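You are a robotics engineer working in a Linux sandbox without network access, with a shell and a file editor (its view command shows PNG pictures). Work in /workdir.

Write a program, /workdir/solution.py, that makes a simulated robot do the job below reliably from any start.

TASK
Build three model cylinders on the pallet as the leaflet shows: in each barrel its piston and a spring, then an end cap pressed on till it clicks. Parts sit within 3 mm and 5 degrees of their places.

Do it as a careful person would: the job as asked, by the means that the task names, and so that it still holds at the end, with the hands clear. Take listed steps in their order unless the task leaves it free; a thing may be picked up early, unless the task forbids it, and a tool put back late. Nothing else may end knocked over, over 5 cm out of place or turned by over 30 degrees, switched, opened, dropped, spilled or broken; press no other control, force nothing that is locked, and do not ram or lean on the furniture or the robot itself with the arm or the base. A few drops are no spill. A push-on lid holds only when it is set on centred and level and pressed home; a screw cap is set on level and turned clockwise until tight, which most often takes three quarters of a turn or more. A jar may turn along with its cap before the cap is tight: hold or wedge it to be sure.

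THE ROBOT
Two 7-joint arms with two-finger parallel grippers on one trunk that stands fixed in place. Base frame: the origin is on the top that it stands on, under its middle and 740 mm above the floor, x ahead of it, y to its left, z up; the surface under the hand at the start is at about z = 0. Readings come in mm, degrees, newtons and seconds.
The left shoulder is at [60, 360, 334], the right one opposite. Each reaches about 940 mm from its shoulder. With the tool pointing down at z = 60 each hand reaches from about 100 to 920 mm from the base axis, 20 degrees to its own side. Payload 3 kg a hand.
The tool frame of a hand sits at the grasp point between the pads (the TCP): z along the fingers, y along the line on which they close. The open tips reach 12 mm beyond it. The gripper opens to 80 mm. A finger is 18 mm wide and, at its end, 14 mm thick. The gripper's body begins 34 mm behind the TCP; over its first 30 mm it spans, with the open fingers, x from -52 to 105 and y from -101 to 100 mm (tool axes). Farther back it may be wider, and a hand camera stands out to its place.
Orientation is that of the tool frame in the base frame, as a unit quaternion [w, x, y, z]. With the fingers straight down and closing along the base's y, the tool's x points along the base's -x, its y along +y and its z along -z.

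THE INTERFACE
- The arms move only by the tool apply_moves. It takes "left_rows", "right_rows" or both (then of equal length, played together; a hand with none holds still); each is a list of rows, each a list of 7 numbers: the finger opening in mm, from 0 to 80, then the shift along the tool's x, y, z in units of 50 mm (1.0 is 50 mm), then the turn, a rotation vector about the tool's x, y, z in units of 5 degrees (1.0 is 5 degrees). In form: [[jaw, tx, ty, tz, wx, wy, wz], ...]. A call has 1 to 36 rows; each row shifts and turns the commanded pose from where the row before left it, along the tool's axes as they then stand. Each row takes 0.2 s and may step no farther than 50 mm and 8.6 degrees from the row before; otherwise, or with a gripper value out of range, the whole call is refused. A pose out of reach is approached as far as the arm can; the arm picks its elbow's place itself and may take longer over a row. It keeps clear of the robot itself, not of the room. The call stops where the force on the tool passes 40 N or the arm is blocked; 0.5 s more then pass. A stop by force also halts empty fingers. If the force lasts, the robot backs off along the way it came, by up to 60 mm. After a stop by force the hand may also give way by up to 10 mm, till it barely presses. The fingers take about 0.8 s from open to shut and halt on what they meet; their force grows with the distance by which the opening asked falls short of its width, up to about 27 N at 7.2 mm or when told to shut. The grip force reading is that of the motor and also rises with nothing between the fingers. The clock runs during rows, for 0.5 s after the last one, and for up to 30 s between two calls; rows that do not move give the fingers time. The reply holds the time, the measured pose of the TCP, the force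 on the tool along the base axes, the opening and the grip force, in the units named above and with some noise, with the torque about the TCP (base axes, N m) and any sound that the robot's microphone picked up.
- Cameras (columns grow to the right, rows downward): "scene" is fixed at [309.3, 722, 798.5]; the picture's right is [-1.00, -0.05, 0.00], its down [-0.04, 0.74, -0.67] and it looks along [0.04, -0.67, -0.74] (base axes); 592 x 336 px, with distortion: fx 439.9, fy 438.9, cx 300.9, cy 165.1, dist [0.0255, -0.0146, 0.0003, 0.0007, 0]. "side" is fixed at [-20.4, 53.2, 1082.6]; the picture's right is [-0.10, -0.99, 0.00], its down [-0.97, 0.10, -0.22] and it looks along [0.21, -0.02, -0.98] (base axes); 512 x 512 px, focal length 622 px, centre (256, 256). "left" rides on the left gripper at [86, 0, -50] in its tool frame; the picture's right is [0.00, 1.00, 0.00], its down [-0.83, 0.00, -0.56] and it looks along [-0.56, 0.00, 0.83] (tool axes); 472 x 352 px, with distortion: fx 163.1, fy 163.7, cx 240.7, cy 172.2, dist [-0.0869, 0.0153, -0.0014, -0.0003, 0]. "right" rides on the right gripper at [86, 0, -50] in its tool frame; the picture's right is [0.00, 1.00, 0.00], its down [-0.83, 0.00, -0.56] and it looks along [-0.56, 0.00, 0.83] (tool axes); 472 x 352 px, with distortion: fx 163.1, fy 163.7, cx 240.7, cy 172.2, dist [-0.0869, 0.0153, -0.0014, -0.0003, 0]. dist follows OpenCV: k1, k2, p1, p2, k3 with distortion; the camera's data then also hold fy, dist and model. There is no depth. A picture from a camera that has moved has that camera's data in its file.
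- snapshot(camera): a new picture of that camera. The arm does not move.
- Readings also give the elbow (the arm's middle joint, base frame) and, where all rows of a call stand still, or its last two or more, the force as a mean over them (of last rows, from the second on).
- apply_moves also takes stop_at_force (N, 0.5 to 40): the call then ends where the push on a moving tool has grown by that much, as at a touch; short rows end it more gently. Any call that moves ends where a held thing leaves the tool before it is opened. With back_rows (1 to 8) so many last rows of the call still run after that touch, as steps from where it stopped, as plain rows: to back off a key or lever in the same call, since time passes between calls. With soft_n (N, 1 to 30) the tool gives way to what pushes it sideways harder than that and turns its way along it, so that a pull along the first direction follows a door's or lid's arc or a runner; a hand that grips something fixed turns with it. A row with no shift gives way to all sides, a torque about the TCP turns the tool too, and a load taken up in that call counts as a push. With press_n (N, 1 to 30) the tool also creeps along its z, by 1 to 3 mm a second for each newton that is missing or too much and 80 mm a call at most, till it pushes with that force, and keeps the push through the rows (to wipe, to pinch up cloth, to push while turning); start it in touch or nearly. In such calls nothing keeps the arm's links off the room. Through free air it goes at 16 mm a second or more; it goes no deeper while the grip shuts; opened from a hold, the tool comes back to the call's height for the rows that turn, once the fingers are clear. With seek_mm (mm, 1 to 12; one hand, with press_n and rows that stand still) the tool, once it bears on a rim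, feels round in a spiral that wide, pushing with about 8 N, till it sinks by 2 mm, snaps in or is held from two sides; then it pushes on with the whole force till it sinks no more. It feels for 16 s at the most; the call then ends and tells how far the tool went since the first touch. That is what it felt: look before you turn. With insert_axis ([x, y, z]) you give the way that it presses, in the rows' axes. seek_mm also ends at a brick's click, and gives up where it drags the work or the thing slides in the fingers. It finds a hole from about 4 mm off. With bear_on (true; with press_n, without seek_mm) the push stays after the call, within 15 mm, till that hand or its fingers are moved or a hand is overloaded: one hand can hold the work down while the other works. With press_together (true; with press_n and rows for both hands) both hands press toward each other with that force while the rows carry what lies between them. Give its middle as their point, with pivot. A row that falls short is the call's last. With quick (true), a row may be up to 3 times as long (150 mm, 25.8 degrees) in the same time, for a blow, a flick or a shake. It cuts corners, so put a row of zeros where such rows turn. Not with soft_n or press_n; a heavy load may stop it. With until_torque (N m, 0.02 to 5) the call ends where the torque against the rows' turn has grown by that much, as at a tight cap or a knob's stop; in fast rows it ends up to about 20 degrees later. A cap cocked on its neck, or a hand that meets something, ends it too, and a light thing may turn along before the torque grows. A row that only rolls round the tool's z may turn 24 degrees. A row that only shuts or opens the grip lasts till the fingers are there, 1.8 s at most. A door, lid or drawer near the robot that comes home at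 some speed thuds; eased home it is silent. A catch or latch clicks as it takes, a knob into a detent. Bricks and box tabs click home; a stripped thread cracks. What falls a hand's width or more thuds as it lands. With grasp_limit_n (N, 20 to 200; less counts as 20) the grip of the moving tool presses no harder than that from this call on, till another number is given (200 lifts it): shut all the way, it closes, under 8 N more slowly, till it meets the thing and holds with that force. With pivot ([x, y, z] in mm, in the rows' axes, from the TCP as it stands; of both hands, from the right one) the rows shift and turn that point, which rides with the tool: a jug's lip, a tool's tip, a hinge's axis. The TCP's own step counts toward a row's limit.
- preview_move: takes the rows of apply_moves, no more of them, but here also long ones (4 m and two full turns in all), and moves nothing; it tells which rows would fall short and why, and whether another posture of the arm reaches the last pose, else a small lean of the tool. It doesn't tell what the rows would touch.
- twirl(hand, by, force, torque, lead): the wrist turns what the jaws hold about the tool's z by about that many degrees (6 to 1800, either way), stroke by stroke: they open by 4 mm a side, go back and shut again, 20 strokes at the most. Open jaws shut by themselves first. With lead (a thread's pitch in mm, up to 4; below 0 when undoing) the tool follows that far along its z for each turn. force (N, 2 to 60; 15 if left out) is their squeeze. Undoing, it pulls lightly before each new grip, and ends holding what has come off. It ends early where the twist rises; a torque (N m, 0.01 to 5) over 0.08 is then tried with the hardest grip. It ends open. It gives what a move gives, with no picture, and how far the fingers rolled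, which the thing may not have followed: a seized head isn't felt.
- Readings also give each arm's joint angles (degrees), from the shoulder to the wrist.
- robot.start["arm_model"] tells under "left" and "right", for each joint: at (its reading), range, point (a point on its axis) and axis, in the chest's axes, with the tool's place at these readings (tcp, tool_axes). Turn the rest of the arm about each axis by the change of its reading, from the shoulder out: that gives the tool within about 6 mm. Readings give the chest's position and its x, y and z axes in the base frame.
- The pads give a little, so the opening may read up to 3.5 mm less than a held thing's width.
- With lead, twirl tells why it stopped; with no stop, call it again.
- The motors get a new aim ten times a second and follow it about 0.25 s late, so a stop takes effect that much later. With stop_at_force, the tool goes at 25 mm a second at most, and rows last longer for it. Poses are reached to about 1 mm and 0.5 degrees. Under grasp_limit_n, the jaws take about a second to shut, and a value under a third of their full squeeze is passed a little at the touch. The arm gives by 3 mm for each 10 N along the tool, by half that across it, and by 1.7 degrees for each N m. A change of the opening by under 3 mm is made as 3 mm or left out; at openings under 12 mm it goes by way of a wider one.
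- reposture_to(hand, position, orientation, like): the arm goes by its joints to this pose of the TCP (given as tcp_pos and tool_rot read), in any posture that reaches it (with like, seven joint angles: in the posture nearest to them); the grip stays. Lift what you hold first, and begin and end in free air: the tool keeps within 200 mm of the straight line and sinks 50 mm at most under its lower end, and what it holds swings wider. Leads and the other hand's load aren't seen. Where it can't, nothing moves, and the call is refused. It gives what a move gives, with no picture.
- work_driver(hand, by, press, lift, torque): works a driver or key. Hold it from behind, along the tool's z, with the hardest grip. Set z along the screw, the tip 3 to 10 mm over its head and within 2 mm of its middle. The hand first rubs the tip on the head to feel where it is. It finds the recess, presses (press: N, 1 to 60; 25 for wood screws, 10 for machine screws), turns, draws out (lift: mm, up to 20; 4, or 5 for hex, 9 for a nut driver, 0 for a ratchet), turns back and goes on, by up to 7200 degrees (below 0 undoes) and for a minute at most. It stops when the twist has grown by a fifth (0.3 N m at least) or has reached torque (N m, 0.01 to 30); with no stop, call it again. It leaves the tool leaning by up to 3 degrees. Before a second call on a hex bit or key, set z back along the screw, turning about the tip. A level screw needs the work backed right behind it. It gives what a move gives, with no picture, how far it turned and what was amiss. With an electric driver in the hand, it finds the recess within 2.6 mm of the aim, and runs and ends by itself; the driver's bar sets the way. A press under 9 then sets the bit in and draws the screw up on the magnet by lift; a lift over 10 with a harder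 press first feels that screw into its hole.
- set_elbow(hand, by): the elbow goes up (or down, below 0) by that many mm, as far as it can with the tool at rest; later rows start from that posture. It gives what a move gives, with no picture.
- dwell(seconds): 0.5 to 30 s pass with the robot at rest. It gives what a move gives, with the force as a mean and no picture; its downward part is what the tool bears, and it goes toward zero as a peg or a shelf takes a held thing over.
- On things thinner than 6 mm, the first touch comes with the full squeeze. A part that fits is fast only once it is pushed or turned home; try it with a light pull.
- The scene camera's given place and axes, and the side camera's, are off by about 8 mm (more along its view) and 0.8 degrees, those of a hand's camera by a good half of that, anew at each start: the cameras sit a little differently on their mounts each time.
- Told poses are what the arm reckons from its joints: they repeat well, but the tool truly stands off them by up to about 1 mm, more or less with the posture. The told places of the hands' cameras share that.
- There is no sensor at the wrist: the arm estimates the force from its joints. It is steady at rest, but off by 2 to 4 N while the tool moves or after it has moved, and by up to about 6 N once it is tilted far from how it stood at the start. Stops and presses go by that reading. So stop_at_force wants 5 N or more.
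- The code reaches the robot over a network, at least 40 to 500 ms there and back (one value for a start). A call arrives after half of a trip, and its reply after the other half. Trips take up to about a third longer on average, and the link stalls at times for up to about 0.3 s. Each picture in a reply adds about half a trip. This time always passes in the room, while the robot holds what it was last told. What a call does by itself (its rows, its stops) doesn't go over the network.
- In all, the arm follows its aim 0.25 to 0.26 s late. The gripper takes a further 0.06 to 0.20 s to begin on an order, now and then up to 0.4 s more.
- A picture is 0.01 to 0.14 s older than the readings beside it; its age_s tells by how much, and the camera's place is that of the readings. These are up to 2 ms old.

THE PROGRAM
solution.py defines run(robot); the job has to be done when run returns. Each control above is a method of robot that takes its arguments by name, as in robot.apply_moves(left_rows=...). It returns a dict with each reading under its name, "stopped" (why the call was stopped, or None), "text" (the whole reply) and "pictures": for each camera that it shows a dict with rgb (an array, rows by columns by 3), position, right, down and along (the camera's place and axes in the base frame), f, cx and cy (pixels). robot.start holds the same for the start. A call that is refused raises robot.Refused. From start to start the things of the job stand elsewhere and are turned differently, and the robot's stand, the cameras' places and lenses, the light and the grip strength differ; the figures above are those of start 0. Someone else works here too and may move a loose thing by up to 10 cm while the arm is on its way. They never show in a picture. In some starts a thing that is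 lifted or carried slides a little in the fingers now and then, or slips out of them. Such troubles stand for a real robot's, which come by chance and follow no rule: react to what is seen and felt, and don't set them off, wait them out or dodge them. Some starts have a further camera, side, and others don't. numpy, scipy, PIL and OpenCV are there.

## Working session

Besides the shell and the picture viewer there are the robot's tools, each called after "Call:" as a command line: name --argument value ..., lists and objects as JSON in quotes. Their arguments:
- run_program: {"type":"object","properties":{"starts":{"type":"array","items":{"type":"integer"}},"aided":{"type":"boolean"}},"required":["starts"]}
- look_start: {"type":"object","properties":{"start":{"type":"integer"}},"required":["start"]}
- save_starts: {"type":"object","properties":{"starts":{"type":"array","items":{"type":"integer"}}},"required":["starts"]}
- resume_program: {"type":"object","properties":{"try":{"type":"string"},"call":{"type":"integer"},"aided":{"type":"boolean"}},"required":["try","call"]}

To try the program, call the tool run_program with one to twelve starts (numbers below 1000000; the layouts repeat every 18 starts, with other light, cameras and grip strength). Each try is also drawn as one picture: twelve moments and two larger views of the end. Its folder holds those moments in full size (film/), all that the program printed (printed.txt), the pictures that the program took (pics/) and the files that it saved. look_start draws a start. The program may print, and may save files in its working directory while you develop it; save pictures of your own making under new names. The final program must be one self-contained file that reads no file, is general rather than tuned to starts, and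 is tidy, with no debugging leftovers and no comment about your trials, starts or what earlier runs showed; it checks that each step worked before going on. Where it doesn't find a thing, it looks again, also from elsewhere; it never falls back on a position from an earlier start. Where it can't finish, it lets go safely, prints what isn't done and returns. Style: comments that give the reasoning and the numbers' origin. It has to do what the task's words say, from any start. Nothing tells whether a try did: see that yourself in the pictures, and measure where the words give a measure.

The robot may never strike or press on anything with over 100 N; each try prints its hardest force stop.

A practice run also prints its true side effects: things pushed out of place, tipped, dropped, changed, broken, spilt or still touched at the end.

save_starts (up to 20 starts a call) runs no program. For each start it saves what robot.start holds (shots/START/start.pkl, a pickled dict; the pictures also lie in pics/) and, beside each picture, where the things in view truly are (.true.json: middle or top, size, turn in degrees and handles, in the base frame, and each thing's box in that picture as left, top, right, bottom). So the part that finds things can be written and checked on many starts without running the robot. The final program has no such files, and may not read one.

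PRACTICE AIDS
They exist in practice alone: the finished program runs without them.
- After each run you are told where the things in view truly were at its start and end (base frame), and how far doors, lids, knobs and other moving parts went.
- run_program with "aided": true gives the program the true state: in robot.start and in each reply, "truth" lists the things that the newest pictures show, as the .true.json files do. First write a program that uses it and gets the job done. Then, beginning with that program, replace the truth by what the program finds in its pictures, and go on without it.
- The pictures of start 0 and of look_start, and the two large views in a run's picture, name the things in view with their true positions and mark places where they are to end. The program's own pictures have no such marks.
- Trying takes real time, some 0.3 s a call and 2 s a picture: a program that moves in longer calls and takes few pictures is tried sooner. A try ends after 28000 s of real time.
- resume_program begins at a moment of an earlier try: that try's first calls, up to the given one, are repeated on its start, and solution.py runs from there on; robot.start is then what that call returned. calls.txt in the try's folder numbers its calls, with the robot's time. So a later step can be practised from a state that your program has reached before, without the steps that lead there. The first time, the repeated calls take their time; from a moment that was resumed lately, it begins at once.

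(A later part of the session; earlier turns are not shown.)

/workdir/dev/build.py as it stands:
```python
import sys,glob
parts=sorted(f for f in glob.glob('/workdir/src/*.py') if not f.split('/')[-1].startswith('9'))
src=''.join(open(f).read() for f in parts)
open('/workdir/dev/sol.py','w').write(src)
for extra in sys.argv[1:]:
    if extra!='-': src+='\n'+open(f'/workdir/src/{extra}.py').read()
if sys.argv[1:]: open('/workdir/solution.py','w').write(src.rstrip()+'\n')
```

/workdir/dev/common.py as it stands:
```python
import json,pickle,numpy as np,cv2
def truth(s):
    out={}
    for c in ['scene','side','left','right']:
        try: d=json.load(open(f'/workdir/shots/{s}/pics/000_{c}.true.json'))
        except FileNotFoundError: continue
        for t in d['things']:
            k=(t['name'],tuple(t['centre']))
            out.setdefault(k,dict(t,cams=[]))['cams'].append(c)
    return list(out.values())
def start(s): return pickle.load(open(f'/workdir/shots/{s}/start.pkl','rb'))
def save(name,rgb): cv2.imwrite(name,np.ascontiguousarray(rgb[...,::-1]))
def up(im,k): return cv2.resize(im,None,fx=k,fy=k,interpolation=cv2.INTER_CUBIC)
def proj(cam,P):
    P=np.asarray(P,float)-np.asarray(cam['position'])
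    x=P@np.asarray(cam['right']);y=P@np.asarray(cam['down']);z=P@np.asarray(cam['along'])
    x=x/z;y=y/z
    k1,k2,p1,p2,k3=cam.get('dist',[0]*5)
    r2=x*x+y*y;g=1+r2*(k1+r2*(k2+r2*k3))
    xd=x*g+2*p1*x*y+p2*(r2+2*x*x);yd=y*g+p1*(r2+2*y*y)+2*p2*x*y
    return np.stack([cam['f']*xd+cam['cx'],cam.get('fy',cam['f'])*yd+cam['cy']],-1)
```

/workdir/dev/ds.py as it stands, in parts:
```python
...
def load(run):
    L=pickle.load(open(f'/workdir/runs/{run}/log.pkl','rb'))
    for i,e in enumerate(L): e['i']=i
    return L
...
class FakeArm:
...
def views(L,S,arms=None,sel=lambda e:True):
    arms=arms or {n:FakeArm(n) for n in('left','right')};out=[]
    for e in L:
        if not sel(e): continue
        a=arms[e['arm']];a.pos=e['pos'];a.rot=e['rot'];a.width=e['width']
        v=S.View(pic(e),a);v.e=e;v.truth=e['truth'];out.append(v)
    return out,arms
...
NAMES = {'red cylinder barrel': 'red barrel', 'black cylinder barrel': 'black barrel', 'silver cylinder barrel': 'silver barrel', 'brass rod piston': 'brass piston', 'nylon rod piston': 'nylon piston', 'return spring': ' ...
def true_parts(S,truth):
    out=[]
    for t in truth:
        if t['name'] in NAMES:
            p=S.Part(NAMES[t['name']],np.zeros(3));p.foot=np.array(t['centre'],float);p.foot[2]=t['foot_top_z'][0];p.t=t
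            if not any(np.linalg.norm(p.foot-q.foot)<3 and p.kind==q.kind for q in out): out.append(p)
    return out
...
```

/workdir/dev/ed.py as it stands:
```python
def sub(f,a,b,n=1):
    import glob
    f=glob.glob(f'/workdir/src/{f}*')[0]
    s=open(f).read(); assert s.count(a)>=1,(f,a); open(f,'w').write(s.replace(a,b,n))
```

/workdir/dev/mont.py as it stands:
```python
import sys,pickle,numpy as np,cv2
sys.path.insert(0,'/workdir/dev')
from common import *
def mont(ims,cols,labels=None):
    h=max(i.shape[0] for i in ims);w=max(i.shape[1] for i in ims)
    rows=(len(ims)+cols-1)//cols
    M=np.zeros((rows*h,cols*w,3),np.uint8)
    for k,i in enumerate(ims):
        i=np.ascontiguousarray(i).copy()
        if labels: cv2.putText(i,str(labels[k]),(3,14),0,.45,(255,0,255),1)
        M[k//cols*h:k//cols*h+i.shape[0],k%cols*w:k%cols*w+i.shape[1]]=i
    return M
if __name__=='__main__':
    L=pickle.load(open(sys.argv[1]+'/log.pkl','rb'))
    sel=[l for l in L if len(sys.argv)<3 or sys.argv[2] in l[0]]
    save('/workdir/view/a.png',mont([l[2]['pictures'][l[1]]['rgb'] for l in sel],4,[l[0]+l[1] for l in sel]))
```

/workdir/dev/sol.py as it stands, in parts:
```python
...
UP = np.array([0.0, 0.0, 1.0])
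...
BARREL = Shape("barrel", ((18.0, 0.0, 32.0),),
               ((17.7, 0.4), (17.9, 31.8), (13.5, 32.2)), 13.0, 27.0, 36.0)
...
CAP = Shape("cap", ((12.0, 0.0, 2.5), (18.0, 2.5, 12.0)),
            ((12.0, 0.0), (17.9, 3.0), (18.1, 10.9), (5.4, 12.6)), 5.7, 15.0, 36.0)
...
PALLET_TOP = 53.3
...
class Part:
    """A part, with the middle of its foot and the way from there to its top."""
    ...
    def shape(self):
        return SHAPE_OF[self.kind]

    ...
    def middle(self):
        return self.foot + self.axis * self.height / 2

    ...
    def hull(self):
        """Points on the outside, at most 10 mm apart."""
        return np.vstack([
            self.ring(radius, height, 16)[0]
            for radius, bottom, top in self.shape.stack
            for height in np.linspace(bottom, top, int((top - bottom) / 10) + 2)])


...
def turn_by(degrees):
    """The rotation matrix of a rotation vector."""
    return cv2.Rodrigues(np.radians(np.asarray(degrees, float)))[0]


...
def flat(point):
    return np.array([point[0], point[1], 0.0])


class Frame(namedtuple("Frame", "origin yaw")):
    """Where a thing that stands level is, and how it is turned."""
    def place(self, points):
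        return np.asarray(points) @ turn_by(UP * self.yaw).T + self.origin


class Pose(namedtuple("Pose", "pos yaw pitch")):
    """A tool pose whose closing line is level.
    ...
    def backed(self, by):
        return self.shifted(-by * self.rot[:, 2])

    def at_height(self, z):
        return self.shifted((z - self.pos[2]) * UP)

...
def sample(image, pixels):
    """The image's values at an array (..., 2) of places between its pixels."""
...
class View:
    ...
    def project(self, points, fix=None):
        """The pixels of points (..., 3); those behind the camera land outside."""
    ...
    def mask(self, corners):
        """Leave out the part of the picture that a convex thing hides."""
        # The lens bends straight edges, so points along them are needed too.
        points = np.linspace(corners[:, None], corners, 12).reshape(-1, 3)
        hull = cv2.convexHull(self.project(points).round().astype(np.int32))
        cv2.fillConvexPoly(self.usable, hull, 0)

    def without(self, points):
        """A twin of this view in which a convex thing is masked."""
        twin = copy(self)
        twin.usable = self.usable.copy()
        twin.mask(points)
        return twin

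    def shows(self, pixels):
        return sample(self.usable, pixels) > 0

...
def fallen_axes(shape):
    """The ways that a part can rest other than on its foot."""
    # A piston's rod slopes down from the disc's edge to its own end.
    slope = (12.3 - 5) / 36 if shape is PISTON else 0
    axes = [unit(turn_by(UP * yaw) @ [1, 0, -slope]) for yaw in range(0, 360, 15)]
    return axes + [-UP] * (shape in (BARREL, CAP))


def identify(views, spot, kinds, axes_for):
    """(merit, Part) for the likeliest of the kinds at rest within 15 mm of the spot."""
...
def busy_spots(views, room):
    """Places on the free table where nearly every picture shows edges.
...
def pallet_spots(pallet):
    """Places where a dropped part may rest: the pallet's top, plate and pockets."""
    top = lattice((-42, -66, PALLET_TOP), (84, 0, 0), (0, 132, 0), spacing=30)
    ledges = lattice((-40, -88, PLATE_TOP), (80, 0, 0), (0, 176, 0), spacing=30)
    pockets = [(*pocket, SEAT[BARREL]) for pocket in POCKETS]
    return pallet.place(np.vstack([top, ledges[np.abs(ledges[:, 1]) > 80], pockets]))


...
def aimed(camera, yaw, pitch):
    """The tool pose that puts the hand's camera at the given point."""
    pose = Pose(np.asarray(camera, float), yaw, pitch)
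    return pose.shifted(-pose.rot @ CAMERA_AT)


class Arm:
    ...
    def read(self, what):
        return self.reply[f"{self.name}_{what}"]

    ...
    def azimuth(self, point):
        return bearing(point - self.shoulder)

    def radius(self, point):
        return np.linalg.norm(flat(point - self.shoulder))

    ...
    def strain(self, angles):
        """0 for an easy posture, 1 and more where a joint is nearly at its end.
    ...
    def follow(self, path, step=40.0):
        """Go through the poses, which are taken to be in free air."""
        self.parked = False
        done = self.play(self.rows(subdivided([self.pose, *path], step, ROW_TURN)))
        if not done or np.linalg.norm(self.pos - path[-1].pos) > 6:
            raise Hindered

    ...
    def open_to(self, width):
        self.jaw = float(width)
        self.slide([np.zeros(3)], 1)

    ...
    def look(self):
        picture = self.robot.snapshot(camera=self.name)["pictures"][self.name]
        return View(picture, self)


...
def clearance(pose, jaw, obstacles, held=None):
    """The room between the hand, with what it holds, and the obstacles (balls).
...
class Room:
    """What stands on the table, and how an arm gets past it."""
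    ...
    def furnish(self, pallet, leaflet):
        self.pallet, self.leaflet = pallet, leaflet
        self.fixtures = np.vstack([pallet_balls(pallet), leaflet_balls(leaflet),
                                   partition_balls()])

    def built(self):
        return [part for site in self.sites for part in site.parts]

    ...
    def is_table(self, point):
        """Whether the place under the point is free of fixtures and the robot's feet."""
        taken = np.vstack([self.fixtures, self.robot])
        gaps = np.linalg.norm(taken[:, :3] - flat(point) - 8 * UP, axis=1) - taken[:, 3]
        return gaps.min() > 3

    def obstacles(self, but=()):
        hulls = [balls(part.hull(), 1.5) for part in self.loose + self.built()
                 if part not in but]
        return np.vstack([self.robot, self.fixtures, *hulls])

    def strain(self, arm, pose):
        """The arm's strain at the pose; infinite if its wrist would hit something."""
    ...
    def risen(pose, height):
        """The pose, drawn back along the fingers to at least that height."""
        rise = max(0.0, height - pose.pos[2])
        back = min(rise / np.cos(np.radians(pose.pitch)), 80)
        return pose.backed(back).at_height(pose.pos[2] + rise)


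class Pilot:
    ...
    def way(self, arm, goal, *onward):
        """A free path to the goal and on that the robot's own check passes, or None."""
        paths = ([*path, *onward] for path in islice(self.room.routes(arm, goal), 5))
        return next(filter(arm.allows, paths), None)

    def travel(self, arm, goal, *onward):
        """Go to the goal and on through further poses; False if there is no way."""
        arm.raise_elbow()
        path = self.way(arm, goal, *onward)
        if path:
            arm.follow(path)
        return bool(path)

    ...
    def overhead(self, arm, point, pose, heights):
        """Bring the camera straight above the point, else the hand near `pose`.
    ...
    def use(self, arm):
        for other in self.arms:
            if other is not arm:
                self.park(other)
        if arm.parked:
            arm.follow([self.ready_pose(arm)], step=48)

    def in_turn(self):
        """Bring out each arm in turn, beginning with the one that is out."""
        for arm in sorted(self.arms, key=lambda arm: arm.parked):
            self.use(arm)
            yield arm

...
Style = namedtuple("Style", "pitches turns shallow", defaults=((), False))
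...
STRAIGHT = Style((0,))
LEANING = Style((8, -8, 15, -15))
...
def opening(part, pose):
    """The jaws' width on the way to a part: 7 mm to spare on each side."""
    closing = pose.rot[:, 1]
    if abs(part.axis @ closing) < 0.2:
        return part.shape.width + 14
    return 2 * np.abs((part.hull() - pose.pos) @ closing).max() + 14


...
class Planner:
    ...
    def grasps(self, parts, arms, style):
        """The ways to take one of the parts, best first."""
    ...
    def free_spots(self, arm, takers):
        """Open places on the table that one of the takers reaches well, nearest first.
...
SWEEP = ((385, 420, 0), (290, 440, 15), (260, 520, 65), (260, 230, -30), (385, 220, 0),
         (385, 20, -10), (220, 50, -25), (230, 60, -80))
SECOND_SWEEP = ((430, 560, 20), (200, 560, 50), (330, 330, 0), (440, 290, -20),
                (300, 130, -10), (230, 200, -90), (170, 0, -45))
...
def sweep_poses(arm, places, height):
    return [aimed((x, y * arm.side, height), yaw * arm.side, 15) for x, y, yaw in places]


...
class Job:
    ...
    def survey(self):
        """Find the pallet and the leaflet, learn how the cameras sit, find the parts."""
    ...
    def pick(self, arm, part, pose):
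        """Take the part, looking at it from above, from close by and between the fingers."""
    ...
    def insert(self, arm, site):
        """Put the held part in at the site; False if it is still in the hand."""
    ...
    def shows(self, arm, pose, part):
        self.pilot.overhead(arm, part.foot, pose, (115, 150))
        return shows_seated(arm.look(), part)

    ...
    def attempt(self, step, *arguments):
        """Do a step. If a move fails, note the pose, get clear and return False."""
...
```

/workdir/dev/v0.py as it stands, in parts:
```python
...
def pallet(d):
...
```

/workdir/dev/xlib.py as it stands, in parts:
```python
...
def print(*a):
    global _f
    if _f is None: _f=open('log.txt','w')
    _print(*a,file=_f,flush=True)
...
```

```bash
cd /workdir && cat > dev/t_false.py <<'EOF'
"""best false merits in the fallen and pallet passes, per kind"""
import sys;sys.path.insert(0,'/workdir/dev')
from ds import *
import sol as S,time
def scene(r,a,b):
    L=load(r);arms={n:FakeArm(n) for n in('left','right')}
    for e in L[a:b+1]: arms[e['arm']].lens_fix=e['fix']
    V,_=views(L[a:b+1],S,arms)
    for x in arms.values(): x.shoulder=np.array([60,360*x.side,334.])
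    room=S.Room(list(arms.values()))
    T=[t for e in L[a:b+1] for t in e['truth']]
    import re
    txt=open(f'/workdir/runs/{r}/log.txt').read()
    cams=[np.array(list(map(float,m.split()))) for m in re.findall(r'STEP camera \d+ \[[^]]*\] \[([^]]*)\]',txt)]
    lf=re.findall(r'STEP leaflet \(array\(\[([^]]*)\]\), ([-\d.]+)\)',txt)[-1]
    room.furnish(S.Frame(np.mean(cams,0),0.),S.Frame(np.array(list(map(float,lf[0].split(',')))),float(lf[1])))
    P=true_parts(S,T)
    for site in room.sites:
        c=room.pallet.place([*site.offset,0])
        for p in sorted(P,key=lambda p:p.foot[2]):
            if np.linalg.norm((p.foot-c)[:2])<5 and p.foot[2]>40: site.parts.append(p)
    return V,room,[p for p in P if p not in room.built()]
if __name__=='__main__':
  for spec in sys.argv[1:]:
    r,a,b=spec.split(':');V,room,P=scene(r,int(a),int(b));t=time.time()
    for view in V:
        view.mask(room.leaflet.place(S.LEAFLET_CORNERS))
        for part in room.built(): view.mask(part.hull()[::3])
    on=[v.without(room.pallet.place(S.PALLET_CORNERS)) for v in V]
    spots=S.busy_spots(on,room);print(spec,len(spots),'spots',len(P),'loose')
    for nm,seen,places,ax in(('fallen',on,spots,S.fallen_axes),('pallet',V,S.pallet_spots(room.pallet),lambda sh:[S.UP,*S.fallen_axes(sh)])):
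        out=[]
        for kind in('black barrel','silver barrel','nylon piston','brass piston','spring','cap'):
            R=[S.identify(seen,sp,[kind],ax) for sp in places if all(np.linalg.norm(S.flat(sp-p.middle))>22 for p in P)]
            R=[(m,p) for m,p in R if p and (p.lowest>5 or room.is_table(p.middle)) and all(np.linalg.norm(p.middle-o.middle)>18 for o in P+room.built())]
            if R: m,p=max(R,key=S.first);out.append(f'{kind[:8]} {m:.2f}'+(f' {p.middle.round()} {p.axis.round(1)}' if m>0.42 else ''))
        print('  ',nm,'; '.join(out),round(time.time()-t),flush=True)
EOF
(python3 dev/t_false.py 017_start18:20:35 017_start18:99:114 017_start18:118:133 > /tmp/f1 & python3 dev/t_false.py 017_start19:20:35 017_start24:90:105 017_start24:20:35 > /tmp/f2; wait); cat /tmp/f1 /tmp/f2
```

```text
Still running in the background as job /tmp/bash_jobs.1000/11aa75423172 (pid 4442).
```

```bash
cat /tmp/f1 /tmp/f2; top -bn1 | head -12
```

```text
017_start18:20:35 102 spots 12 loose
   fallen black ba 0.40; silver b 0.56 [ -45. -304.   18.] [-1.  -0.3  0. ]; nylon pi 0.49 [-75. 308.   9.] [-0.7  0.7 -0.2]; brass pi 0.13; spring 0.43 [  66. -606.    8.] [-0.3  1.   0. ] 125
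   pallet black ba 0.08; silver b 0.45 [251. -21.  71.] [-1.  0.  0.]; nylon pi 0.20; brass pi 0.08; spring 0.42 265
017_start18:99:114 90 spots 2 loose
   fallen black ba 0.44 [ 187. -620.   18.] [-0.7  0.7  0. ]; silver b 0.45 [ -9. 666.  18.] [-1.  0.  0.]; nylon pi 0.39; brass pi 0.09; spring 0.47 [ 63. 660.   8.] [0.7 0.7 0. ] 121
   pallet black ba 0.32; silver b 0.79 [289. -35.  71.] [-0. -1.  0.]; nylon pi 0.25; spring 0.41 203
017_start18:118:133 94 spots 2 loose
   fallen black ba 0.42 [ 189. -618.   18.] [-0.7  0.7  0. ]; silver b 0.45 [  93. -644.   18.] [0. 1. 0.]; nylon pi 0.39; brass pi 0.17; spring 0.44 [ 72. 660.   8.] [0.7 0.7 0. ] 101
017_start19:20:35 86 spots 12 loose
   fallen black ba 0.69 [  39. -564.   18.] [0. 1. 0.]; silver b 0.76 [  39. -564.   18.] [0. 1. 0.]; nylon pi 0.41; brass pi 0.02; spring 0.70 [  17. -558.    8.] [0. 1. 0.] 104
   pallet silver b 0.37; nylon pi 0.36; brass pi 0.25; spring 0.36 214
017_start24:90:105 81 spots 3 loose
   fallen black ba 0.37; silver b 0.50 [-35. 622.  18.] [-1.  0.  0.]; nylon pi 0.40; brass pi 0.30; spring 0.53 [ 29. 621.   8.] [0.5 0.9 0. ] 100
   pallet black ba 0.02; silver b 0.34; nylon pi 0.61 [219. -97.  63.] [ 0.   1.  -0.2]; brass pi 0.21; spring 0.39 175
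017_start24:20:35 106 spots 12 loose
   fallen black ba 0.49 [ 51. 602.  18.] [0.5 0.9 0. ]; silver b 0.61 [ 51. 602.  18.] [0.5 0.9 0. ]; nylon pi 0.42 [-55. 300.   9.] [ 0.9 -0.3 -0.2]; brass pi 0.32; spring 0.62 [ 51. 610.   8.] [0.5 0.9 0. ] 108
top - 13:18:17 up  3:51,  0 users,  load average: 2.01, 1.93, 1.43
Tasks: 85 total, 3 running, 82 sleep, 0 d-sleep, 0 stopped, 0 zombie
%Cpu(s):100.0 us,  0.0 sy,  0.0 ni,  0.0 id,  0.0 wa,  0.0 hi,  0.0 si,  0.0 st 
MiB Mem :   3984.7 total,   3010.4 free,    797.9 used,    403.9 buff/cache     
MiB Swap:      0.0 total,      0.0 free,      0.0 used.   3186.9 avail Mem 

  PID USER      PR  NI    VIRT    RES    SHR S  %CPU  %MEM     TIME+ COMMAND
 4446 agent     20   0  754164 284416  54348 R 101.7   7.0   9:43.02 python3.13
 4447 agent     20   0  755640 286308  54396 R 101.7   7.0   9:45.04 python3.13
  440 root      20   0   21824  16092   5548 S   4.8   0.4   1:14.89 python3.13
    1 root      10 -10   66264  13880   9900 S   0.0   0.3   1:11.02 process_a+
    2 root      20   0       0      0      0 S   0.0   0.0   0:00.00 kthreadd
```

```bash
cd /workdir && kill -- -$(cat /tmp/bash_jobs.1000/11aa75423172/pid); cat > /tmp/t.py <<'EOF'
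import sys;sys.path.insert(0,'/workdir/dev')
from t_false import *
ims=[]
for r,a,b in(('017_start19',20,35),('017_start24',90,105)):
    V,room,P=scene(r,a,b)
    for view in V:
        view.mask(room.leaflet.place(S.LEAFLET_CORNERS))
        for part in room.built(): view.mask(part.hull()[::3])
    on=[v.without(room.pallet.place(S.PALLET_CORNERS)) for v in V]
    spots=S.busy_spots(on,room)
    pl=np.stack(np.meshgrid(np.arange(-700,700,1.5)*-1,np.arange(-150,800,1.5)[::-1]),-1)[...,::-1];pl=np.dstack([pl,np.zeros(pl.shape[:2])])
    st=[]
    for v in on:
        px=v.project(pl);st.append(np.where(v.shows(px)[...,None],S.sample(v.rgb,px),np.nan))
    im=np.nan_to_num(np.nanmedian(st,0)).astype(np.uint8).copy()
    for s in spots: cv2.circle(im,(int((700-s[1])/1.5),int((800-s[0])/1.5)),4,(255,0,0),1)
    ims.append(im)
save('/workdir/view/a.png',np.vstack(ims))
L=load('017_start18');print([t for t in L[125]['truth'] if 'cap' in t['name'] and t['tilt']>10])
EOF
python3 /tmp/t.py 2>&1 | grep -v Warn
```

```text
  im=np.nan_to_num(np.nanmedian(st,0)).astype(np.uint8).copy()
[{'name': 'cylinder end cap', 'centre': [368.0, 156.0, 18.0], 'size': [36.0, 36.0, 12.0], 'yaw': -110.0, 'tilt': 90, 'foot_top_z': [-4.0, 41.0]}]
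```

View /workdir/view/a.png

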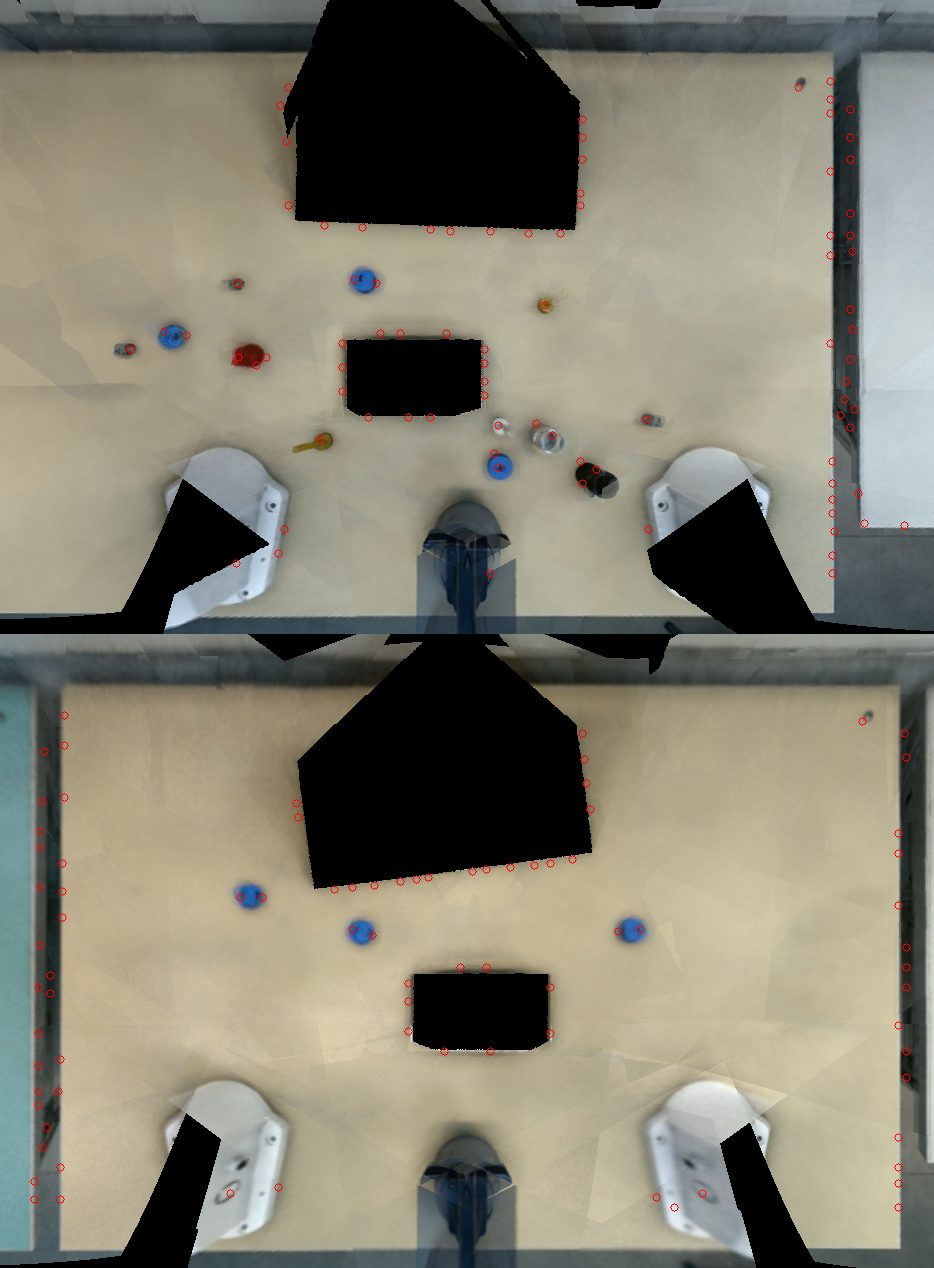

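```bash
cd /workdir && cat > /tmp/t.py <<'EOF'
import sys;sys.path.insert(0,'/workdir/dev')
from t_false import *
ims=[]
for r,a,b,p in(('017_start19',20,35,(675,-502,5)),('017_start24',90,105,(677,-602,5))):
    V,room,P=scene(r,a,b);p=np.array(p,float)
    print({t['name'] for v in V for t in v.truth})
    c=sorted([v for v in V if v.shows(v.project(p[None]))[0]],key=lambda v:np.linalg.norm(v.eye-p))[:2]
    for v in c:
        x,y=v.project(p).round().astype(int);im=np.pad(v.rgb.astype(np.uint8),((30,30),(30,30),(0,0)))[y:y+60,x:x+60];ims.append(up(im,4))
save('/workdir/view/a.png',np.hstack(ims))
EOF
python3 /tmp/t.py
```

```text
{'cylinder end cap', 'build pallet', 'brass rod piston', 'leaflet', 'red cylinder barrel', 'toothed pulley', 'return spring', 'black cylinder barrel', 'nylon rod piston', 'silver cylinder barrel', 'idler roller', 'sensor pack'}
{'cylinder end cap', 'build pallet', 'brass rod piston', 'leaflet', 'red cylinder barrel', 'return spring', 'black cylinder barrel', 'nylon rod piston', 'silver cylinder barrel', 'idler roller', 'sensor pack'}
```

View /workdir/view/a.png

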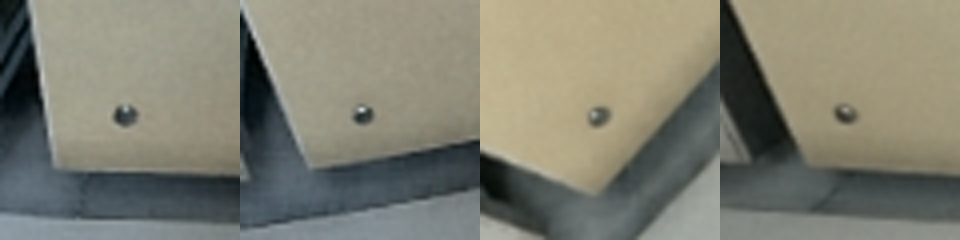

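```bash
cd /workdir && cat > /tmp/t.py <<'EOF'
import sys;sys.path.insert(0,'/workdir/dev')
from ds import *
for r in('017_start18','017_start19','017_start24'):
    L=load(r);print(r,{(t['name'],tuple(t['centre']),tuple(t['size'])) for e in L for t in e['truth'] or [] if t['name'] not in NAMES})
from collections import Counter
for s in range(18): print(s,[(t['name'],t['centre']) for t in truth(s) if t['name'] not in NAMES and t['name'] not in('leaflet','build pallet')])
EOF
python3 /tmp/t.py | cut -c1-600
```

```text
017_start18 {('idler roller', (270.0, -925.0, 10.0), (38.0, 38.0, 20.0)), ('build pallet', (290.0, 30.0, 30.0), (162.0, 110.0, 47.0)), ('toothed pulley', (185.0, -935.0, 11.0), (42.0, 42.0, 21.0)), ('leaflet', (593.0, 108.0, 133.0), (420.0, 193.0, 265.0)), ('sensor pack', (360.0, -925.0, 10.0), (66.0, 40.0, 20.0))}
017_start19 {('leaflet', (560.0, 45.0, 133.0), (420.0, 193.0, 265.0)), ('build pallet', (240.0, 80.0, 30.0), (162.0, 110.0, 47.0)), ('toothed pulley', (135.0, -885.0, 11.0), (42.0, 42.0, 21.0)), ('sensor pack', (310.0, -875.0, 10.0), (66.0, 40.0, 20.0)), ('idler roller', (220.0, -875.0, 10.0), (38.0, 38.0, 20.0))}
017_start24 {('sensor pack', (310.0, -975.0, 10.0), (66.0, 40.0, 20.0)), ('idler roller', (220.0, -975.0, 10.0), (38.0, 38.0, 20.0)), ('leaflet', (542.0, 34.0, 133.0), (420.0, 193.0, 265.0)), ('build pallet', (240.0, -20.0, 30.0), (162.0, 110.0, 47.0))}
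0 []
1 []
2 []
3 []
4 []
5 []
6 []
7 []
8 []
9 []
10 []
11 []
12 []
13 []
14 []
15 []
16 []
17 []
```

```bash
cd /workdir && python3 - <<'EOF'
import sys;sys.path.insert(0,'/workdir/dev')
from ed import sub
sub('50','''# Views of the pallet: yaw, pitch, and the camera's way back from and over its top.
PALLET_VIEWS = ((0, 0, 60, 150), (-60, 0, 50, 130), (-35, 28, 15, 160), (0, 30, 10, 170),
                (60, 0, 50, 130), (35, -10, 60, 130), (0, 0, 40, 110))''','''# Views round a point: yaw, pitch, and the camera's way back from it and over it.
ROUND_VIEWS = ((0, 0, 60, 150), (-60, 0, 50, 130), (-35, 28, 15, 160), (0, 30, 10, 170),
               (60, 0, 50, 130), (35, -10, 60, 130), (0, 0, 40, 110))''')
sub('50','''def pallet_poses(arm, pallet, higher):
    top = pallet.origin + (PALLET_TOP + higher) * UP
    poses = []
    for yaw, pitch, back, height in PALLET_VIEWS:
        yaw = yaw * arm.side + arm.azimuth(top) * 0.7
        poses.append(aimed(top + turn_by(UP * yaw) @ [-back, 0, height], yaw, pitch))
    return poses
''','''def poses_round(arm, point):
    poses = []
    for yaw, pitch, back, height in ROUND_VIEWS:
        yaw = yaw * arm.side + arm.azimuth(point) * 0.7
        poses.append(aimed(point + turn_by(UP * yaw) @ [-back, 0, height], yaw, pitch))
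    return poses


def pallet_poses(arm, pallet, higher):
    return poses_round(arm, pallet.origin + (PALLET_TOP + higher) * UP)
''')
sub('40','''    found = [(0, 0, 0, 62), (30, 0, 98, 52)''','''    found = [(0, 0, 0, 62), (-70, 0, 0, 62), (30, 0, 98, 52)''')
sub('40','''        found += [(x, y, z, 96) for z in (0, 20)]''','''        found += [(x - back, y, z, 96) for z in (0, 20) for back in (0, 45, 90)]''')
sub('20','''    places = np.stack(np.meshgrid(np.arange(-60, 680, 3.0), np.arange(-660, 660, 3.0), 8.0), -1)
    places = places[:, :, 0]
''','''    across = np.arange(-660, 660, 3.0)
    places = np.stack(np.meshgrid(np.arange(-40, 630, 3.0), across, 8.0), -1)[:, :, 0]
''')
sub('20','''    peaks = places[(fused == ndimage.maximum_filter(fused, 9)) & (fused > 0.25)]
''','''    # The table's sides, 550 mm off or more, are busy all along.
    sides = across[(np.median(fused, axis=1) > 0.25) & (np.abs(across) > 500)]
    fused[(across < sides[sides < 0].max(initial=-700) + 12)
          | (across > sides[sides > 0].min(initial=700) - 12)] = 0
    peaks = places[(fused == ndimage.maximum_filter(fused, 9)) & (fused > 0.25)]
''')
EOF
cat > src/94_drop.py <<'EOF'
def _drops(robot):
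    job = Job(robot); job.survey(); room = job.room; pilot = job.pilot
    rng = np.random.default_rng(int(abs(robot.start['left_tcp_pos'][0]) * 10)); dropped = []
    def refresh():
        for t in robot.truth or []:
            if t['name'] in NAMES and not any(np.linalg.norm(p.middle - t['centre']) < 12 for p in room.loose):
                p = Part(NAMES[t['name']], np.zeros(3), UP.copy() if t['tilt'] < 20 or t['tilt'] > 160 else np.array([1., 0, 0])); p.foot = np.array(t['centre']) - p.axis * p.height / 2
                room.loose.append(p); dropped.append(p)
    def drop(part):
        flip = part.shape in (CAP, BARREL) and rng.random() < 0.7
        for style in ([Style((-29,))] if flip else []) + [STRAIGHT, LEANING]:
            for arm, _, pose in job.planner.grasps([part], sorted(job.arms, key=lambda a: a.parked), style)[:3]:
                pilot.use(arm); arm.jaw = opening(part, pose)
                if not pilot.way(arm, pose.backed(70), pose, room.risen(pose, 150)): continue
                job.pick(arm, part, pose)
                if not arm.held: return
                spots = job.planner.free_spots(arm, [arm]); rng.shuffle(spots)
                for spot in spots[:30]:
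                    goal = Pose(spot + UP * (100 if flip else 130), rng.uniform(-180, 180), rng.uniform(60, 80) if flip else rng.uniform(-20, 40))
                    if clearance(goal, 60, room.obstacles(), arm.held) > 10 and room.strain(arm, goal) < 0.5 and pilot.travel(arm, goal): break
                arm.held = None; arm.open_to(60); arm.follow([arm.pose.at_height(220)]); arm.follow([arm.pose._replace(pitch=15)]); arm.look(); refresh()
                return
    for part in sorted(room.loose, key=lambda p: -p.foot[1]):
        if part in room.loose: job.attempt(drop, part)
    room.loose = []; views = []
    for P in (SWEEP, SECOND_SWEEP):
        for arm in pilot.in_turn():
            for pose in sweep_poses(arm, P, 290):
                if pilot.travel(arm, pose): arm.look(); LOG[-1]['tag'] = 'sweep1' if P is SWEEP else 'sweep2'; refresh()
    def close(arm, part):
        for pose in poses_round(arm, part.middle + 10 * UP)[:6]:
            if room.strain(arm, pose) < 1 and pilot.travel(arm, pose): arm.look(); LOG[-1].update(tag='round', part=(part.kind, part.middle))
        pilot.overhead(arm, part.middle, Pose(part.middle, arm.azimuth(part.middle) * 0.7, 0.), (75, 110, 150)); arm.look(); LOG[-1].update(tag='over', part=(part.kind, part.middle))
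    for arm in pilot.in_turn():
        for part in list(room.loose):
            best = min(job.arms, key=lambda a: abs(a.radius(part.middle) - 480))
            if best is arm and part.middle[2] > 0: job.attempt(close, arm, part)
_run = _drops
EOF
python3 dev/build.py 90_log 94_drop; cat > /tmp/t.py <<'EOF'
import sys;sys.path.insert(0,'/workdir/dev')
from t_false import *
for r,a,b in(('017_start19',20,35),('017_start24',90,105),('017_start18',99,114)):
    V,room,P=scene(r,a,b)
    for view in V:
        view.mask(room.leaflet.place(S.LEAFLET_CORNERS))
        for part in room.built(): view.mask(part.hull()[::3])
    on=[v.without(room.pallet.place(S.PALLET_CORNERS)) for v in V]
    spots=np.array(S.busy_spots(on,room));print(len(spots),spots.min(0),spots.max(0))
EOF
python3 /tmp/t.py
```

```text
49 [  74. -270.    0.] [629. 507.   0.]
35 [ 173. -261.    0.] [611. 339.   0.]
28 [ 233. -111.    0.] [629. 348.   0.]
```

Call:
run_program --starts '[20,21,22,23]' --aided true

```text
start 20: the program ran to its end; ended at 749 s after 615 calls; force stops 0; side effects: none; picture: runs/019_start20/film.png
truly, at the start (base frame, mm): red cylinder barrel middle [423.0, 102.0, 16.0], turned 68.0 degrees; brass rod piston middle [364.0, 264.0, 22.0], turned 39.0 degrees; return spring middle [286.0, 177.0, 9.0], turned 81.0 degrees; black cylinder barrel middle [321.0, -223.0, 16.0], turned -10.0 degrees; nylon rod piston middle [143.0, -246.0, 22.0], turned -101.0 degrees; return spring middle [234.0, 295.0, 9.0], turned -6.0 degrees; silver cylinder barrel middle [254.0, -251.0, 16.0], turned 66.0 degrees; brass rod piston middle [381.0, -122.0, 22.0], turned -153.0 degrees; return spring middle [468.0, -185.0, 9.0], turned -54.0 degrees; cylinder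 end cap middle [140.0, 196.0, 6.0], turned 149.0 degrees; cylinder end cap middle [174.0, 377.0, 6.0], turned 77.0 degrees; cylinder end cap middle [271.0, -126.0, 6.0], turned -140.0 degrees; leaflet middle [602.0, 86.0, 133.0], turned -102.0 degrees
truly, at the end (base frame, mm): red cylinder barrel middle [441.0, 37.0, 16.0], turned 65.0 degrees; brass rod piston middle [513.0, -413.0, 9.0], turned 76.0 degrees; return spring middle [418.0, -165.0, 9.0], turned 108.0 degrees; black cylinder barrel middle [370.0, 439.0, 16.0], turned -15.0 degrees; nylon rod piston middle [143.0, -246.0, 22.0], turned -101.0 degrees; return spring middle [441.0, -361.0, 9.0], turned 32.0 degrees; silver cylinder barrel middle [515.0, 651.0, 16.0], turned -37.0 degrees; brass rod piston middle [371.0, 136.0, 9.0], turned 19.0 degrees; return spring middle [407.0, -51.0, 9.0], turned -68.0 degrees; cylinder end cap middle [467.0, -475.0, 6.0], turned -53.0 degrees; cylinder end cap middle [174.0, 377.0, 6.0], turned 77.0 degrees; cylinder end cap middle [537.0, 423.0, 6.0], turned 84.0 degrees

start 21: the program ran to its end; ended at 845 s after 664 calls; force stops 0; side effects: none; picture: runs/019_start21/film.png
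truly, at the start (base frame, mm): red cylinder barrel middle [303.0, 184.0, 16.0], turned 4.0 degrees; brass rod piston middle [417.0, -13.0, 22.0], turned -179.0 degrees; return spring middle [303.0, 312.0, 9.0], turned -119.0 degrees; black cylinder barrel middle [395.0, -85.0, 16.0], turned 126.0 degrees; nylon rod piston middle [94.0, 50.0, 22.0], turned 42.0 degrees; return spring middle [295.0, 263.0, 9.0], turned 49.0 degrees; silver cylinder barrel middle [269.0, -202.0, 16.0], turned 134.0 degrees; brass rod piston middle [300.0, -140.0, 22.0], turned -51.0 degrees; return spring middle [500.0, -227.0, 9.0], turned -124.0 degrees; cylinder end cap middle [422.0, 203.0, 6.0], turned -79.0 degrees; cylinder end cap middle [463.0, 352.0, 6.0], turned -74.0 degrees; cylinder end cap middle [362.0, -274.0, 6.0], turned -72.0 degrees; leaflet middle [598.0, 93.0, 133.0], turned -85.0 degrees; build pallet middle [290.0, 30.0, 30.0], turned -90.0 degrees
truly, at the end (base frame, mm): red cylinder barrel middle [162.0, -19.0, 18.0], turned 100.0 degrees; brass rod piston middle [532.0, 453.0, 9.0], turned -51.0 degrees; return spring middle [320.0, -503.0, 8.0], turned -88.0 degrees; black cylinder barrel middle [337.0, -430.0, 16.0], turned -40.0 degrees; nylon rod piston middle [94.0, 50.0, 22.0], turned 42.0 degrees; return spring middle [469.0, -369.0, 9.0], turned -49.0 degrees; silver cylinder barrel middle [409.0, 248.0, 16.0], turned 64.0 degrees; brass rod piston middle [481.0, -262.0, 9.0], turned 143.0 degrees; return spring middle [432.0, 134.0, 9.0], turned -120.0 degrees; cylinder end cap middle [413.0, 476.0, 6.0], turned 44.0 degrees; cylinder end cap middle [482.0, 562.0, 6.0], turned 108.0 degrees; cylinder end cap middle [445.0, -502.0, 6.0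], turned -131.0 degrees

start 22: the program ran to its end; ended at 790 s after 490 calls; force stops 0; side effects: none; picture: runs/019_start22/film.png
truly, at the start (base frame, mm): red cylinder barrel middle [268.0, 186.0, 16.0], turned -2.0 degrees; brass rod piston middle [414.0, 223.0, 22.0], turned -113.0 degrees; black cylinder barrel middle [365.0, -239.0, 16.0], turned 98.0 degrees; nylon rod piston middle [198.0, -257.0, 22.0], turned -66.0 degrees; return spring middle [208.0, 318.0, 9.0], turned -68.0 degrees; silver cylinder barrel middle [436.0, -274.0, 16.0], turned 70.0 degrees; brass rod piston middle [313.0, -190.0, 22.0], turned 6.0 degrees; return spring middle [369.0, -146.0, 9.0], turned 89.0 degrees; cylinder end cap middle [404.0, 111.0, 6.0], turned 25.0 degrees; cylinder end cap middle [249.0, 479.0, 6.0], turned -117.0 degrees; cylinder end cap middle [412.0, -34.0, 6.0], turned -112.0 degrees; leaflet middle [573.0, 51.0, 133.0], turned -92.0 degrees; build pallet middle [290.0, 30.0, 30.0], turned -90.0 degrees
truly, at the end (base frame, mm):

start 23: the program ran to its end; ended at 791 s after 653 calls; force stops 0; side effects: none; picture: runs/019_start23/film.png
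truly, at the start (base frame, mm): red cylinder barrel middle [170.0, 167.0, 16.0], turned 34.0 degrees; brass rod piston middle [77.0, 58.0, 22.0], turned -12.0 degrees; return spring middle [344.0, 178.0, 9.0], turned -25.0 degrees; black cylinder barrel middle [464.0, -262.0, 16.0], turned 6.0 degrees; nylon rod piston middle [393.0, -82.0, 22.0], turned -118.0 degrees; return spring middle [282.0, 252.0, 9.0], turned -138.0 degrees; silver cylinder barrel middle [168.0, -111.0, 16.0], turned 5.0 degrees; brass rod piston middle [209.0, -223.0, 22.0], turned -125.0 degrees; return spring middle [161.0, -203.0, 9.0], turned 69.0 degrees; cylinder end cap middle [201.0, 289.0, 6.0], turned 160.0 degrees; cylinder end cap middle [405.0, 382.0, 6.0], turned 69.0 degrees; cylinder end cap middle [375.0, -178.0, 6.0], turned -120.0 degrees; leaflet middle [550.0, 11.0, 133.0], turned -90.0 degrees
truly, at the end (base frame, mm): red cylinder barrel middle [584.0, -195.0, 19.0], turned -162.0 degrees; brass rod piston middle [77.0, 58.0, 22.0], turned -12.0 degrees; return spring middle [348.0, 467.0, 9.0], turned 33.0 degrees; black cylinder barrel middle [420.0, 313.0, 18.0], turned -130.0 degrees; nylon rod piston middle [578.0, -282.0, 9.0], turned 101.0 degrees; return spring middle [282.0, 252.0, 9.0], turned -138.0 degrees; silver cylinder barrel middle [168.0, -111.0, 16.0], turned 5.0 degrees; brass rod piston middle [349.0, 423.0, 9.0], turned -44.0 degrees; return spring middle [121.0, -48.0, 9.0], turned -128.0 degrees; cylinder end cap middle [217.0, 259.0, 6.0], turned 161.0 degrees; cylinder end cap middle [443.0, -466.0, 6.0], turned 36.0 degrees; cylinder end cap middle [512.0, 416.0, 6.0], turned -9.0 degrees
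```

```bash
cd /workdir && dev/E '019_*' 'EVENT|STEP (pick|real)' 150 | grep -v "thud" | cut -c1-150; cat > /tmp/t.py <<'EOF'
import sys;sys.path.insert(0,'/workdir/dev')
from ds import *
for r in range(20,24):
    L=load(f'019_start{r}');T={}
    for e in L:
        if e['tag'].startswith('sweep'):
            for t in e['truth']:
                if t['name'] in NAMES: T[(NAMES[t['name']],*np.round(t['centre']).astype(int).tolist())]=t['tilt']
    print(r,len(L),sum(e['tag']=='round' for e in L),T)
EOF
python3 /tmp/t.py
```

```text
== 019_start20
[126] pick spring [233.7 295. 8.6] right 20 0
[143] pick brass piston [364.4 262.7 22. ] right 40 0
[181] pick cap [139.6 195.3 6.1] right 80 -8
[199] pick spring [285.7 176.4 8.5] right 260 0
[218] pick red barrel [422.8 101.1 16.2] right 30 0
[224] EVENT unseen red barrel [423. 101.9 16.2] err [-18. 64.9 0.2] tilt 0
[226] pick brass piston [380.5 -121.8 22.1] right 30 0
[247] pick cap [270.7 -126. 6.2] left -250 0
[270] pick spring [468.2 -184.6 8.6] right 30 0
[291] pick black barrel [321.2 -222.7 16.2] left -30 0
[333] pick silver barrel [253.9 -250.5 16. ] left -50 -29
[481] EVENT hindered ['attempt:1829', 'close:2003', 'overhead:1252', 'reach:1240']
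[493] EVENT hindered ['attempt:1829', 'close:2003', 'overhead:1252', 'reach:1240']
[495] EVENT reposture
[544] EVENT hindered ['attempt:1829', 'close:2003', 'overhead:1252', 'reach:1240']
[546] EVENT reposture
[612] EVENT hindered ['attempt:1829', 'close:2003', 'overhead:1252', 'reach:1240']
[615] real 1231.94 cpu 44.54
== 019_start21
[132] pick cap [462.2 351.7 6.2] left -70 -29
[154] EVENT reposture
[157] pick spring [302.5 312.9 8.5] right 50 0
[174] pick spring [294. 263.4 8.5] right 50 0
[195] pick cap [420.9 203.8 6.1] left -20 0
[212] pick red barrel [302.5 184.8 16. ] left -140 -29
[232] pick brass piston [416. -13.2 21.9] left -30 0
[253] pick black barrel [394.4 -84.6 16. ] right 120 -29
[275] pick brass piston [298.8 -139.6 21.8] left -50 0
[292] pick silver barrel [268.6 -202.8 15.7] left -60 -29
[313] pick spring [499.9 -226.6 8.5] right 70 0
[330] pick cap [361.4 -274. 6. ] right 110 -29
[664] real 1282.11 cpu 32.61
== 019_start22
[140] pick cap [248. 479.4 6.1] left -100 -29
[180] pick spring [207.7 318.9 8.6] right 140 -8
[201] pick brass piston [413.7 224.1 21.9] left -10 0
[218] pick red barrel [267.7 186.8 16. ] left -130 -29
[239] pick spring [211.1 152.6 8.6] right -30 0
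[260] pick cap [403.3 111.4 5.9] left -140 0
[275] pick cap [412.1 -33.3 5.9] left 0 15
[296] pick spring [368.9 -145.1 8.4] right 80 0
[318] pick brass piston [312.1 -188.8 21.9] left -50 0
[335] pick black barrel [364.6 -238.9 15.9] left -40 -29
[352] pick nylon piston [197.5 -255.8 22. ] left -100 0
[369] pick silver barrel [435.4 -273.3 15.8] left -40 -29
[490] real 1158.16 cpu 33.22
== 019_start23
[126] pick cap [404.4 381.2 5.9] right 50 -29
[144] pick cap [201.3 289.1 6.1] right 120 -29
[166] pick spring [344.4 178.1 8.5] left -80 0
[187] pick red barrel [170. 166.8 16.1] right 180 -29
[225] pick nylon piston [393.2 -82.8 22.1] right 30 0
[242] pick silver barrel [167.7 -110.3 16. ] right 190 -29
[257] pick cap [375.3 -177.8 6. ] left -30 -29
[291] pick spring [160.7 -203. 8.5] left -80 -8
[313] pick brass piston [208.8 -223. 21.9] left -70 0
[339] pick black barrel [464.6 -262.3 16. ] right 40 0
[453] EVENT hindered ['attempt:1829', 'close:2003', 'overhead:1252', 'reach:1240']
[456] EVENT hindered ['attempt:1829', 'close:2003', 'overhead:1252', 'reach:1240']
[489] EVENT hindered ['attempt:1829', 'close:2003', 'overhead:1252', 'reach:1240']
[650] EVENT hindered ['attempt:1829', 'close:2003', 'overhead:1252', 'reach:1240']
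[653] EVENT reposture
[653] real 1324.03 cpu 57.32
20 155 43 {('red barrel', 441, 37, 16): 0, ('brass piston', 513, -413, 9): 102, ('spring', 418, -165, 9): 180, ('black barrel', 370, 439, 16): 0, ('nylon piston', 143, -246, 22): 0, ('spring', 441, -361, 9): 0, ('silver barrel', 515, 651, 16): 180, ('brass piston', 371, 136, 9): 102, ('spring', 407, -51, 9): 0, ('cap', 467, -475, 6): 0, ('cap', 174, 377, 6): 0, ('cap', 537, 423, 6): 180}
21 175 53 {('red barrel', 162, -19, 18): 90, ('brass piston', 532, 453, 9): 102, ('spring', 320, -503, 8): 90, ('black barrel', 337, -430, 16): 0, ('nylon piston', 94, 50, 22): 0, ('spring', 469, -369, 9): 180, ('silver barrel', 409, 248, 16): 180, ('brass piston', 481, -262, 9): 102, ('spring', 432, 134, 9): 0, ('cap', 413, 476, 6): 0, ('cap', 482, 562, 6): 0, ('cap', 445, -502, 6): 0}
22 114 0 {}
23 146 33 {('red barrel', 584, -195, 19): 180, ('brass piston', 77, 58, 22): 0, ('spring', 348, 467, 9): 0, ('black barrel', 420, 313, 18): 90, ('nylon piston', 578, -282, 9): 102, ('spring', 282, 252, 9): 0, ('silver barrel', 168, -111, 16): 0, ('brass piston', 349, 423, 9): 102, ('spring', 121, -48, 9): 180, ('cap', 217, 259, 6): 0, ('cap', 443, -466, 6): 180, ('cap', 512, 416, 6): 180}
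```

```bash
cd /workdir && dev/L 019_start22 369 400 170; tail -5 runs/019_start22/log.txt | cut -c1-200; python3 - <<'EOF'
import sys;sys.path.insert(0,'/workdir/dev')
from ds import *
L=load('019_start22');print([(e['i'],e['tag'],len(e['truth'] or [])) for e in L][60:])
EOF
```

```text
[369] STEP pick silver barrel [ 435.4 -273.3   15.8]  left -40 -29
[371]  l 13 [408.5 -250.2 91.0] F [0.0 1.9 0.0] w 50.2 q [68 40 -10 107 -32 6 53] t 600.1  
[372]   sight silver barrel [ 434.8 -272.4   -0.2] moved [-0.6  0.9 -0. ] err [-1.2  1.6 -0.2] tilt 0
[374]  l 3 [421.9 -261.9 55.1] F [-0.4 2.5 0.0] w 50.2 q [67 46 -10 102 -32 5 53] t 602.6  
[375]   sight silver barrel [ 435.1 -272.5   -0.2] moved [ 0.4 -0.2  0. ] err [-0.9  1.5 -0.2] tilt 0
[376]  l 10 [433.0 -271.0 29.0] F [-0.7 2.9 1.0] w 50.2 q [66 52 -10 96 -31 4 52] t 606.1  
[377]   sight silver barrel [ 435.3 -272.6   -0.1] moved [ 0.1 -0.1  0. ] err [-0.7  1.4 -0.1] tilt 0
[378]  l 1 [432.8 -271.2 29.4] F [-0.9 2.8 1.2] w 34.6 q [66 52 -10 96 -31 4 52] t 608.5  
[379]  l 3 [406.4 -249.6 90.0] F [-0.7 0.0 -1.6] w 34.6 q [68 40 -11 108 -32 6 53] t 610.1  
[381]  l 27 [407.1 -17.3 99.3] F [-1.4 -0.6 0.9] w 34.6 q [52 27 13 129 -86 71 -24] t 617.4  
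[382]  l 1 [406.8 -17.2 99.4] F [-1.4 -0.6 1.3] w 59.7 q [52 27 13 129 -86 71 -24] t 618.7  
[383]  l 4 [406.4 -16.6 219.7] F [-1.2 -0.3 -2.5] w 59.7 q [50 9 15 134 -79 70 -38] t 620.3  
[384]  l 7 [406.3 -17.2 220.5] F [2.0 0.4 0.8] w 59.7 q [38 1 11 136 -22 39 -90] t 622.6  
[387]  l 24 [453.5 420.9 222.2] F [1.7 -0.8 0.2] w 59.7 q [6 -8 -14 143 -4 59 -4] t 629.3  
[390]  l 3 [357.4 457.7 219.1] F [2.1 -1.4 0.3] w 59.7 q [1 -24 -19 158 -9 60 5] t 631.8  
[393]  l 12 [291.0 584.7 219.9] F [1.6 0.9 -1.0] w 59.7 q [-18 -24 -29 157 -7 59 25] t 636.0  
[396]  l 16 [320.5 194.2 218.7] F [2.4 0.3 -1.2] w 59.7 q [30 -23 2 158 1 59 1] t 641.1  
[399]  l 8 [456.2 220.8 219.0] F [1.1 -0.1 0.0] w 59.7 q [21 -4 -3 139 4 59 14] t 644.6  
[486]    look 113 _drops
[488]    apply l 20 [439.7, 359.7, 371.8] F [1.1, -1.0, -1.2] w 59.7 q [15, -32, -13, 143, -7, 68, 6] t 784.6  
[489]    apply l 8 [291.8, 409.7, 720.8] F [-0.3, -0.2, -0.8] w 59.7 q [7, -57, -4, 112, -11, 95, 12] t 787.0  
[490]    apply r 8 [439.6, -359.8, 371.2] F [1.5, 0.4, -0.1] w 60.1 q [-4, -31, 3, 143, 2, 67, -2] t 790.3  
[490] STEP real 1158.16 cpu 33.22
[(60, 'track', 14), (61, 'track', 14), (62, 'track', 14), (63, 'drop', 12), (64, 'track', 13), (65, 'track', 13), (66, 'track', 13), (67, 'drop', 14), (68, 'track', 14), (69, 'track', 14), (70, 'track', 14), (71, 'drop', 12), (72, 'track', 14), (73, 'track', 14), (74, 'track', 14), (75, 'drop', 14), (76, 'track', 13), (77, 'track', 13), (78, 'track', 13), (79, 'drop', 14), (80, 'track', 14), (81, 'track', 14), (82, 'track', 14), (83, 'drop', 0), (84, 'sweep1', 0), (85, 'sweep1', 0), (86, 'sweep1', 0), (87, 'sweep1', 0), (88, 'sweep1', 0), (89, 'sweep1', 0), (90, 'sweep1', 0), (91, 'sweep1', 0), (92, 'sweep1', 0), (93, 'sweep1', 0), (94, 'sweep1', 0), (95, 'sweep1',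 0), (96, 'sweep1', 0), (97, 'sweep1', 0), (98, 'sweep1', 0), (99, 'sweep1', 0), (100, 'sweep2', 0), (101, 'sweep2', 0), (102, 'sweep2', 0), (103, 'sweep2', 0), (104, 'sweep2', 0), (105, 'sweep2', 0), (106, 'sweep2', 0), (107, 'sweep2', 0), (108, 'sweep2', 0), (109, 'sweep2', 0), (110, 'sweep2', 0), (111, 'sweep2', 0), (112, 'sweep2', 0), (113, 'sweep2', 0)]
```

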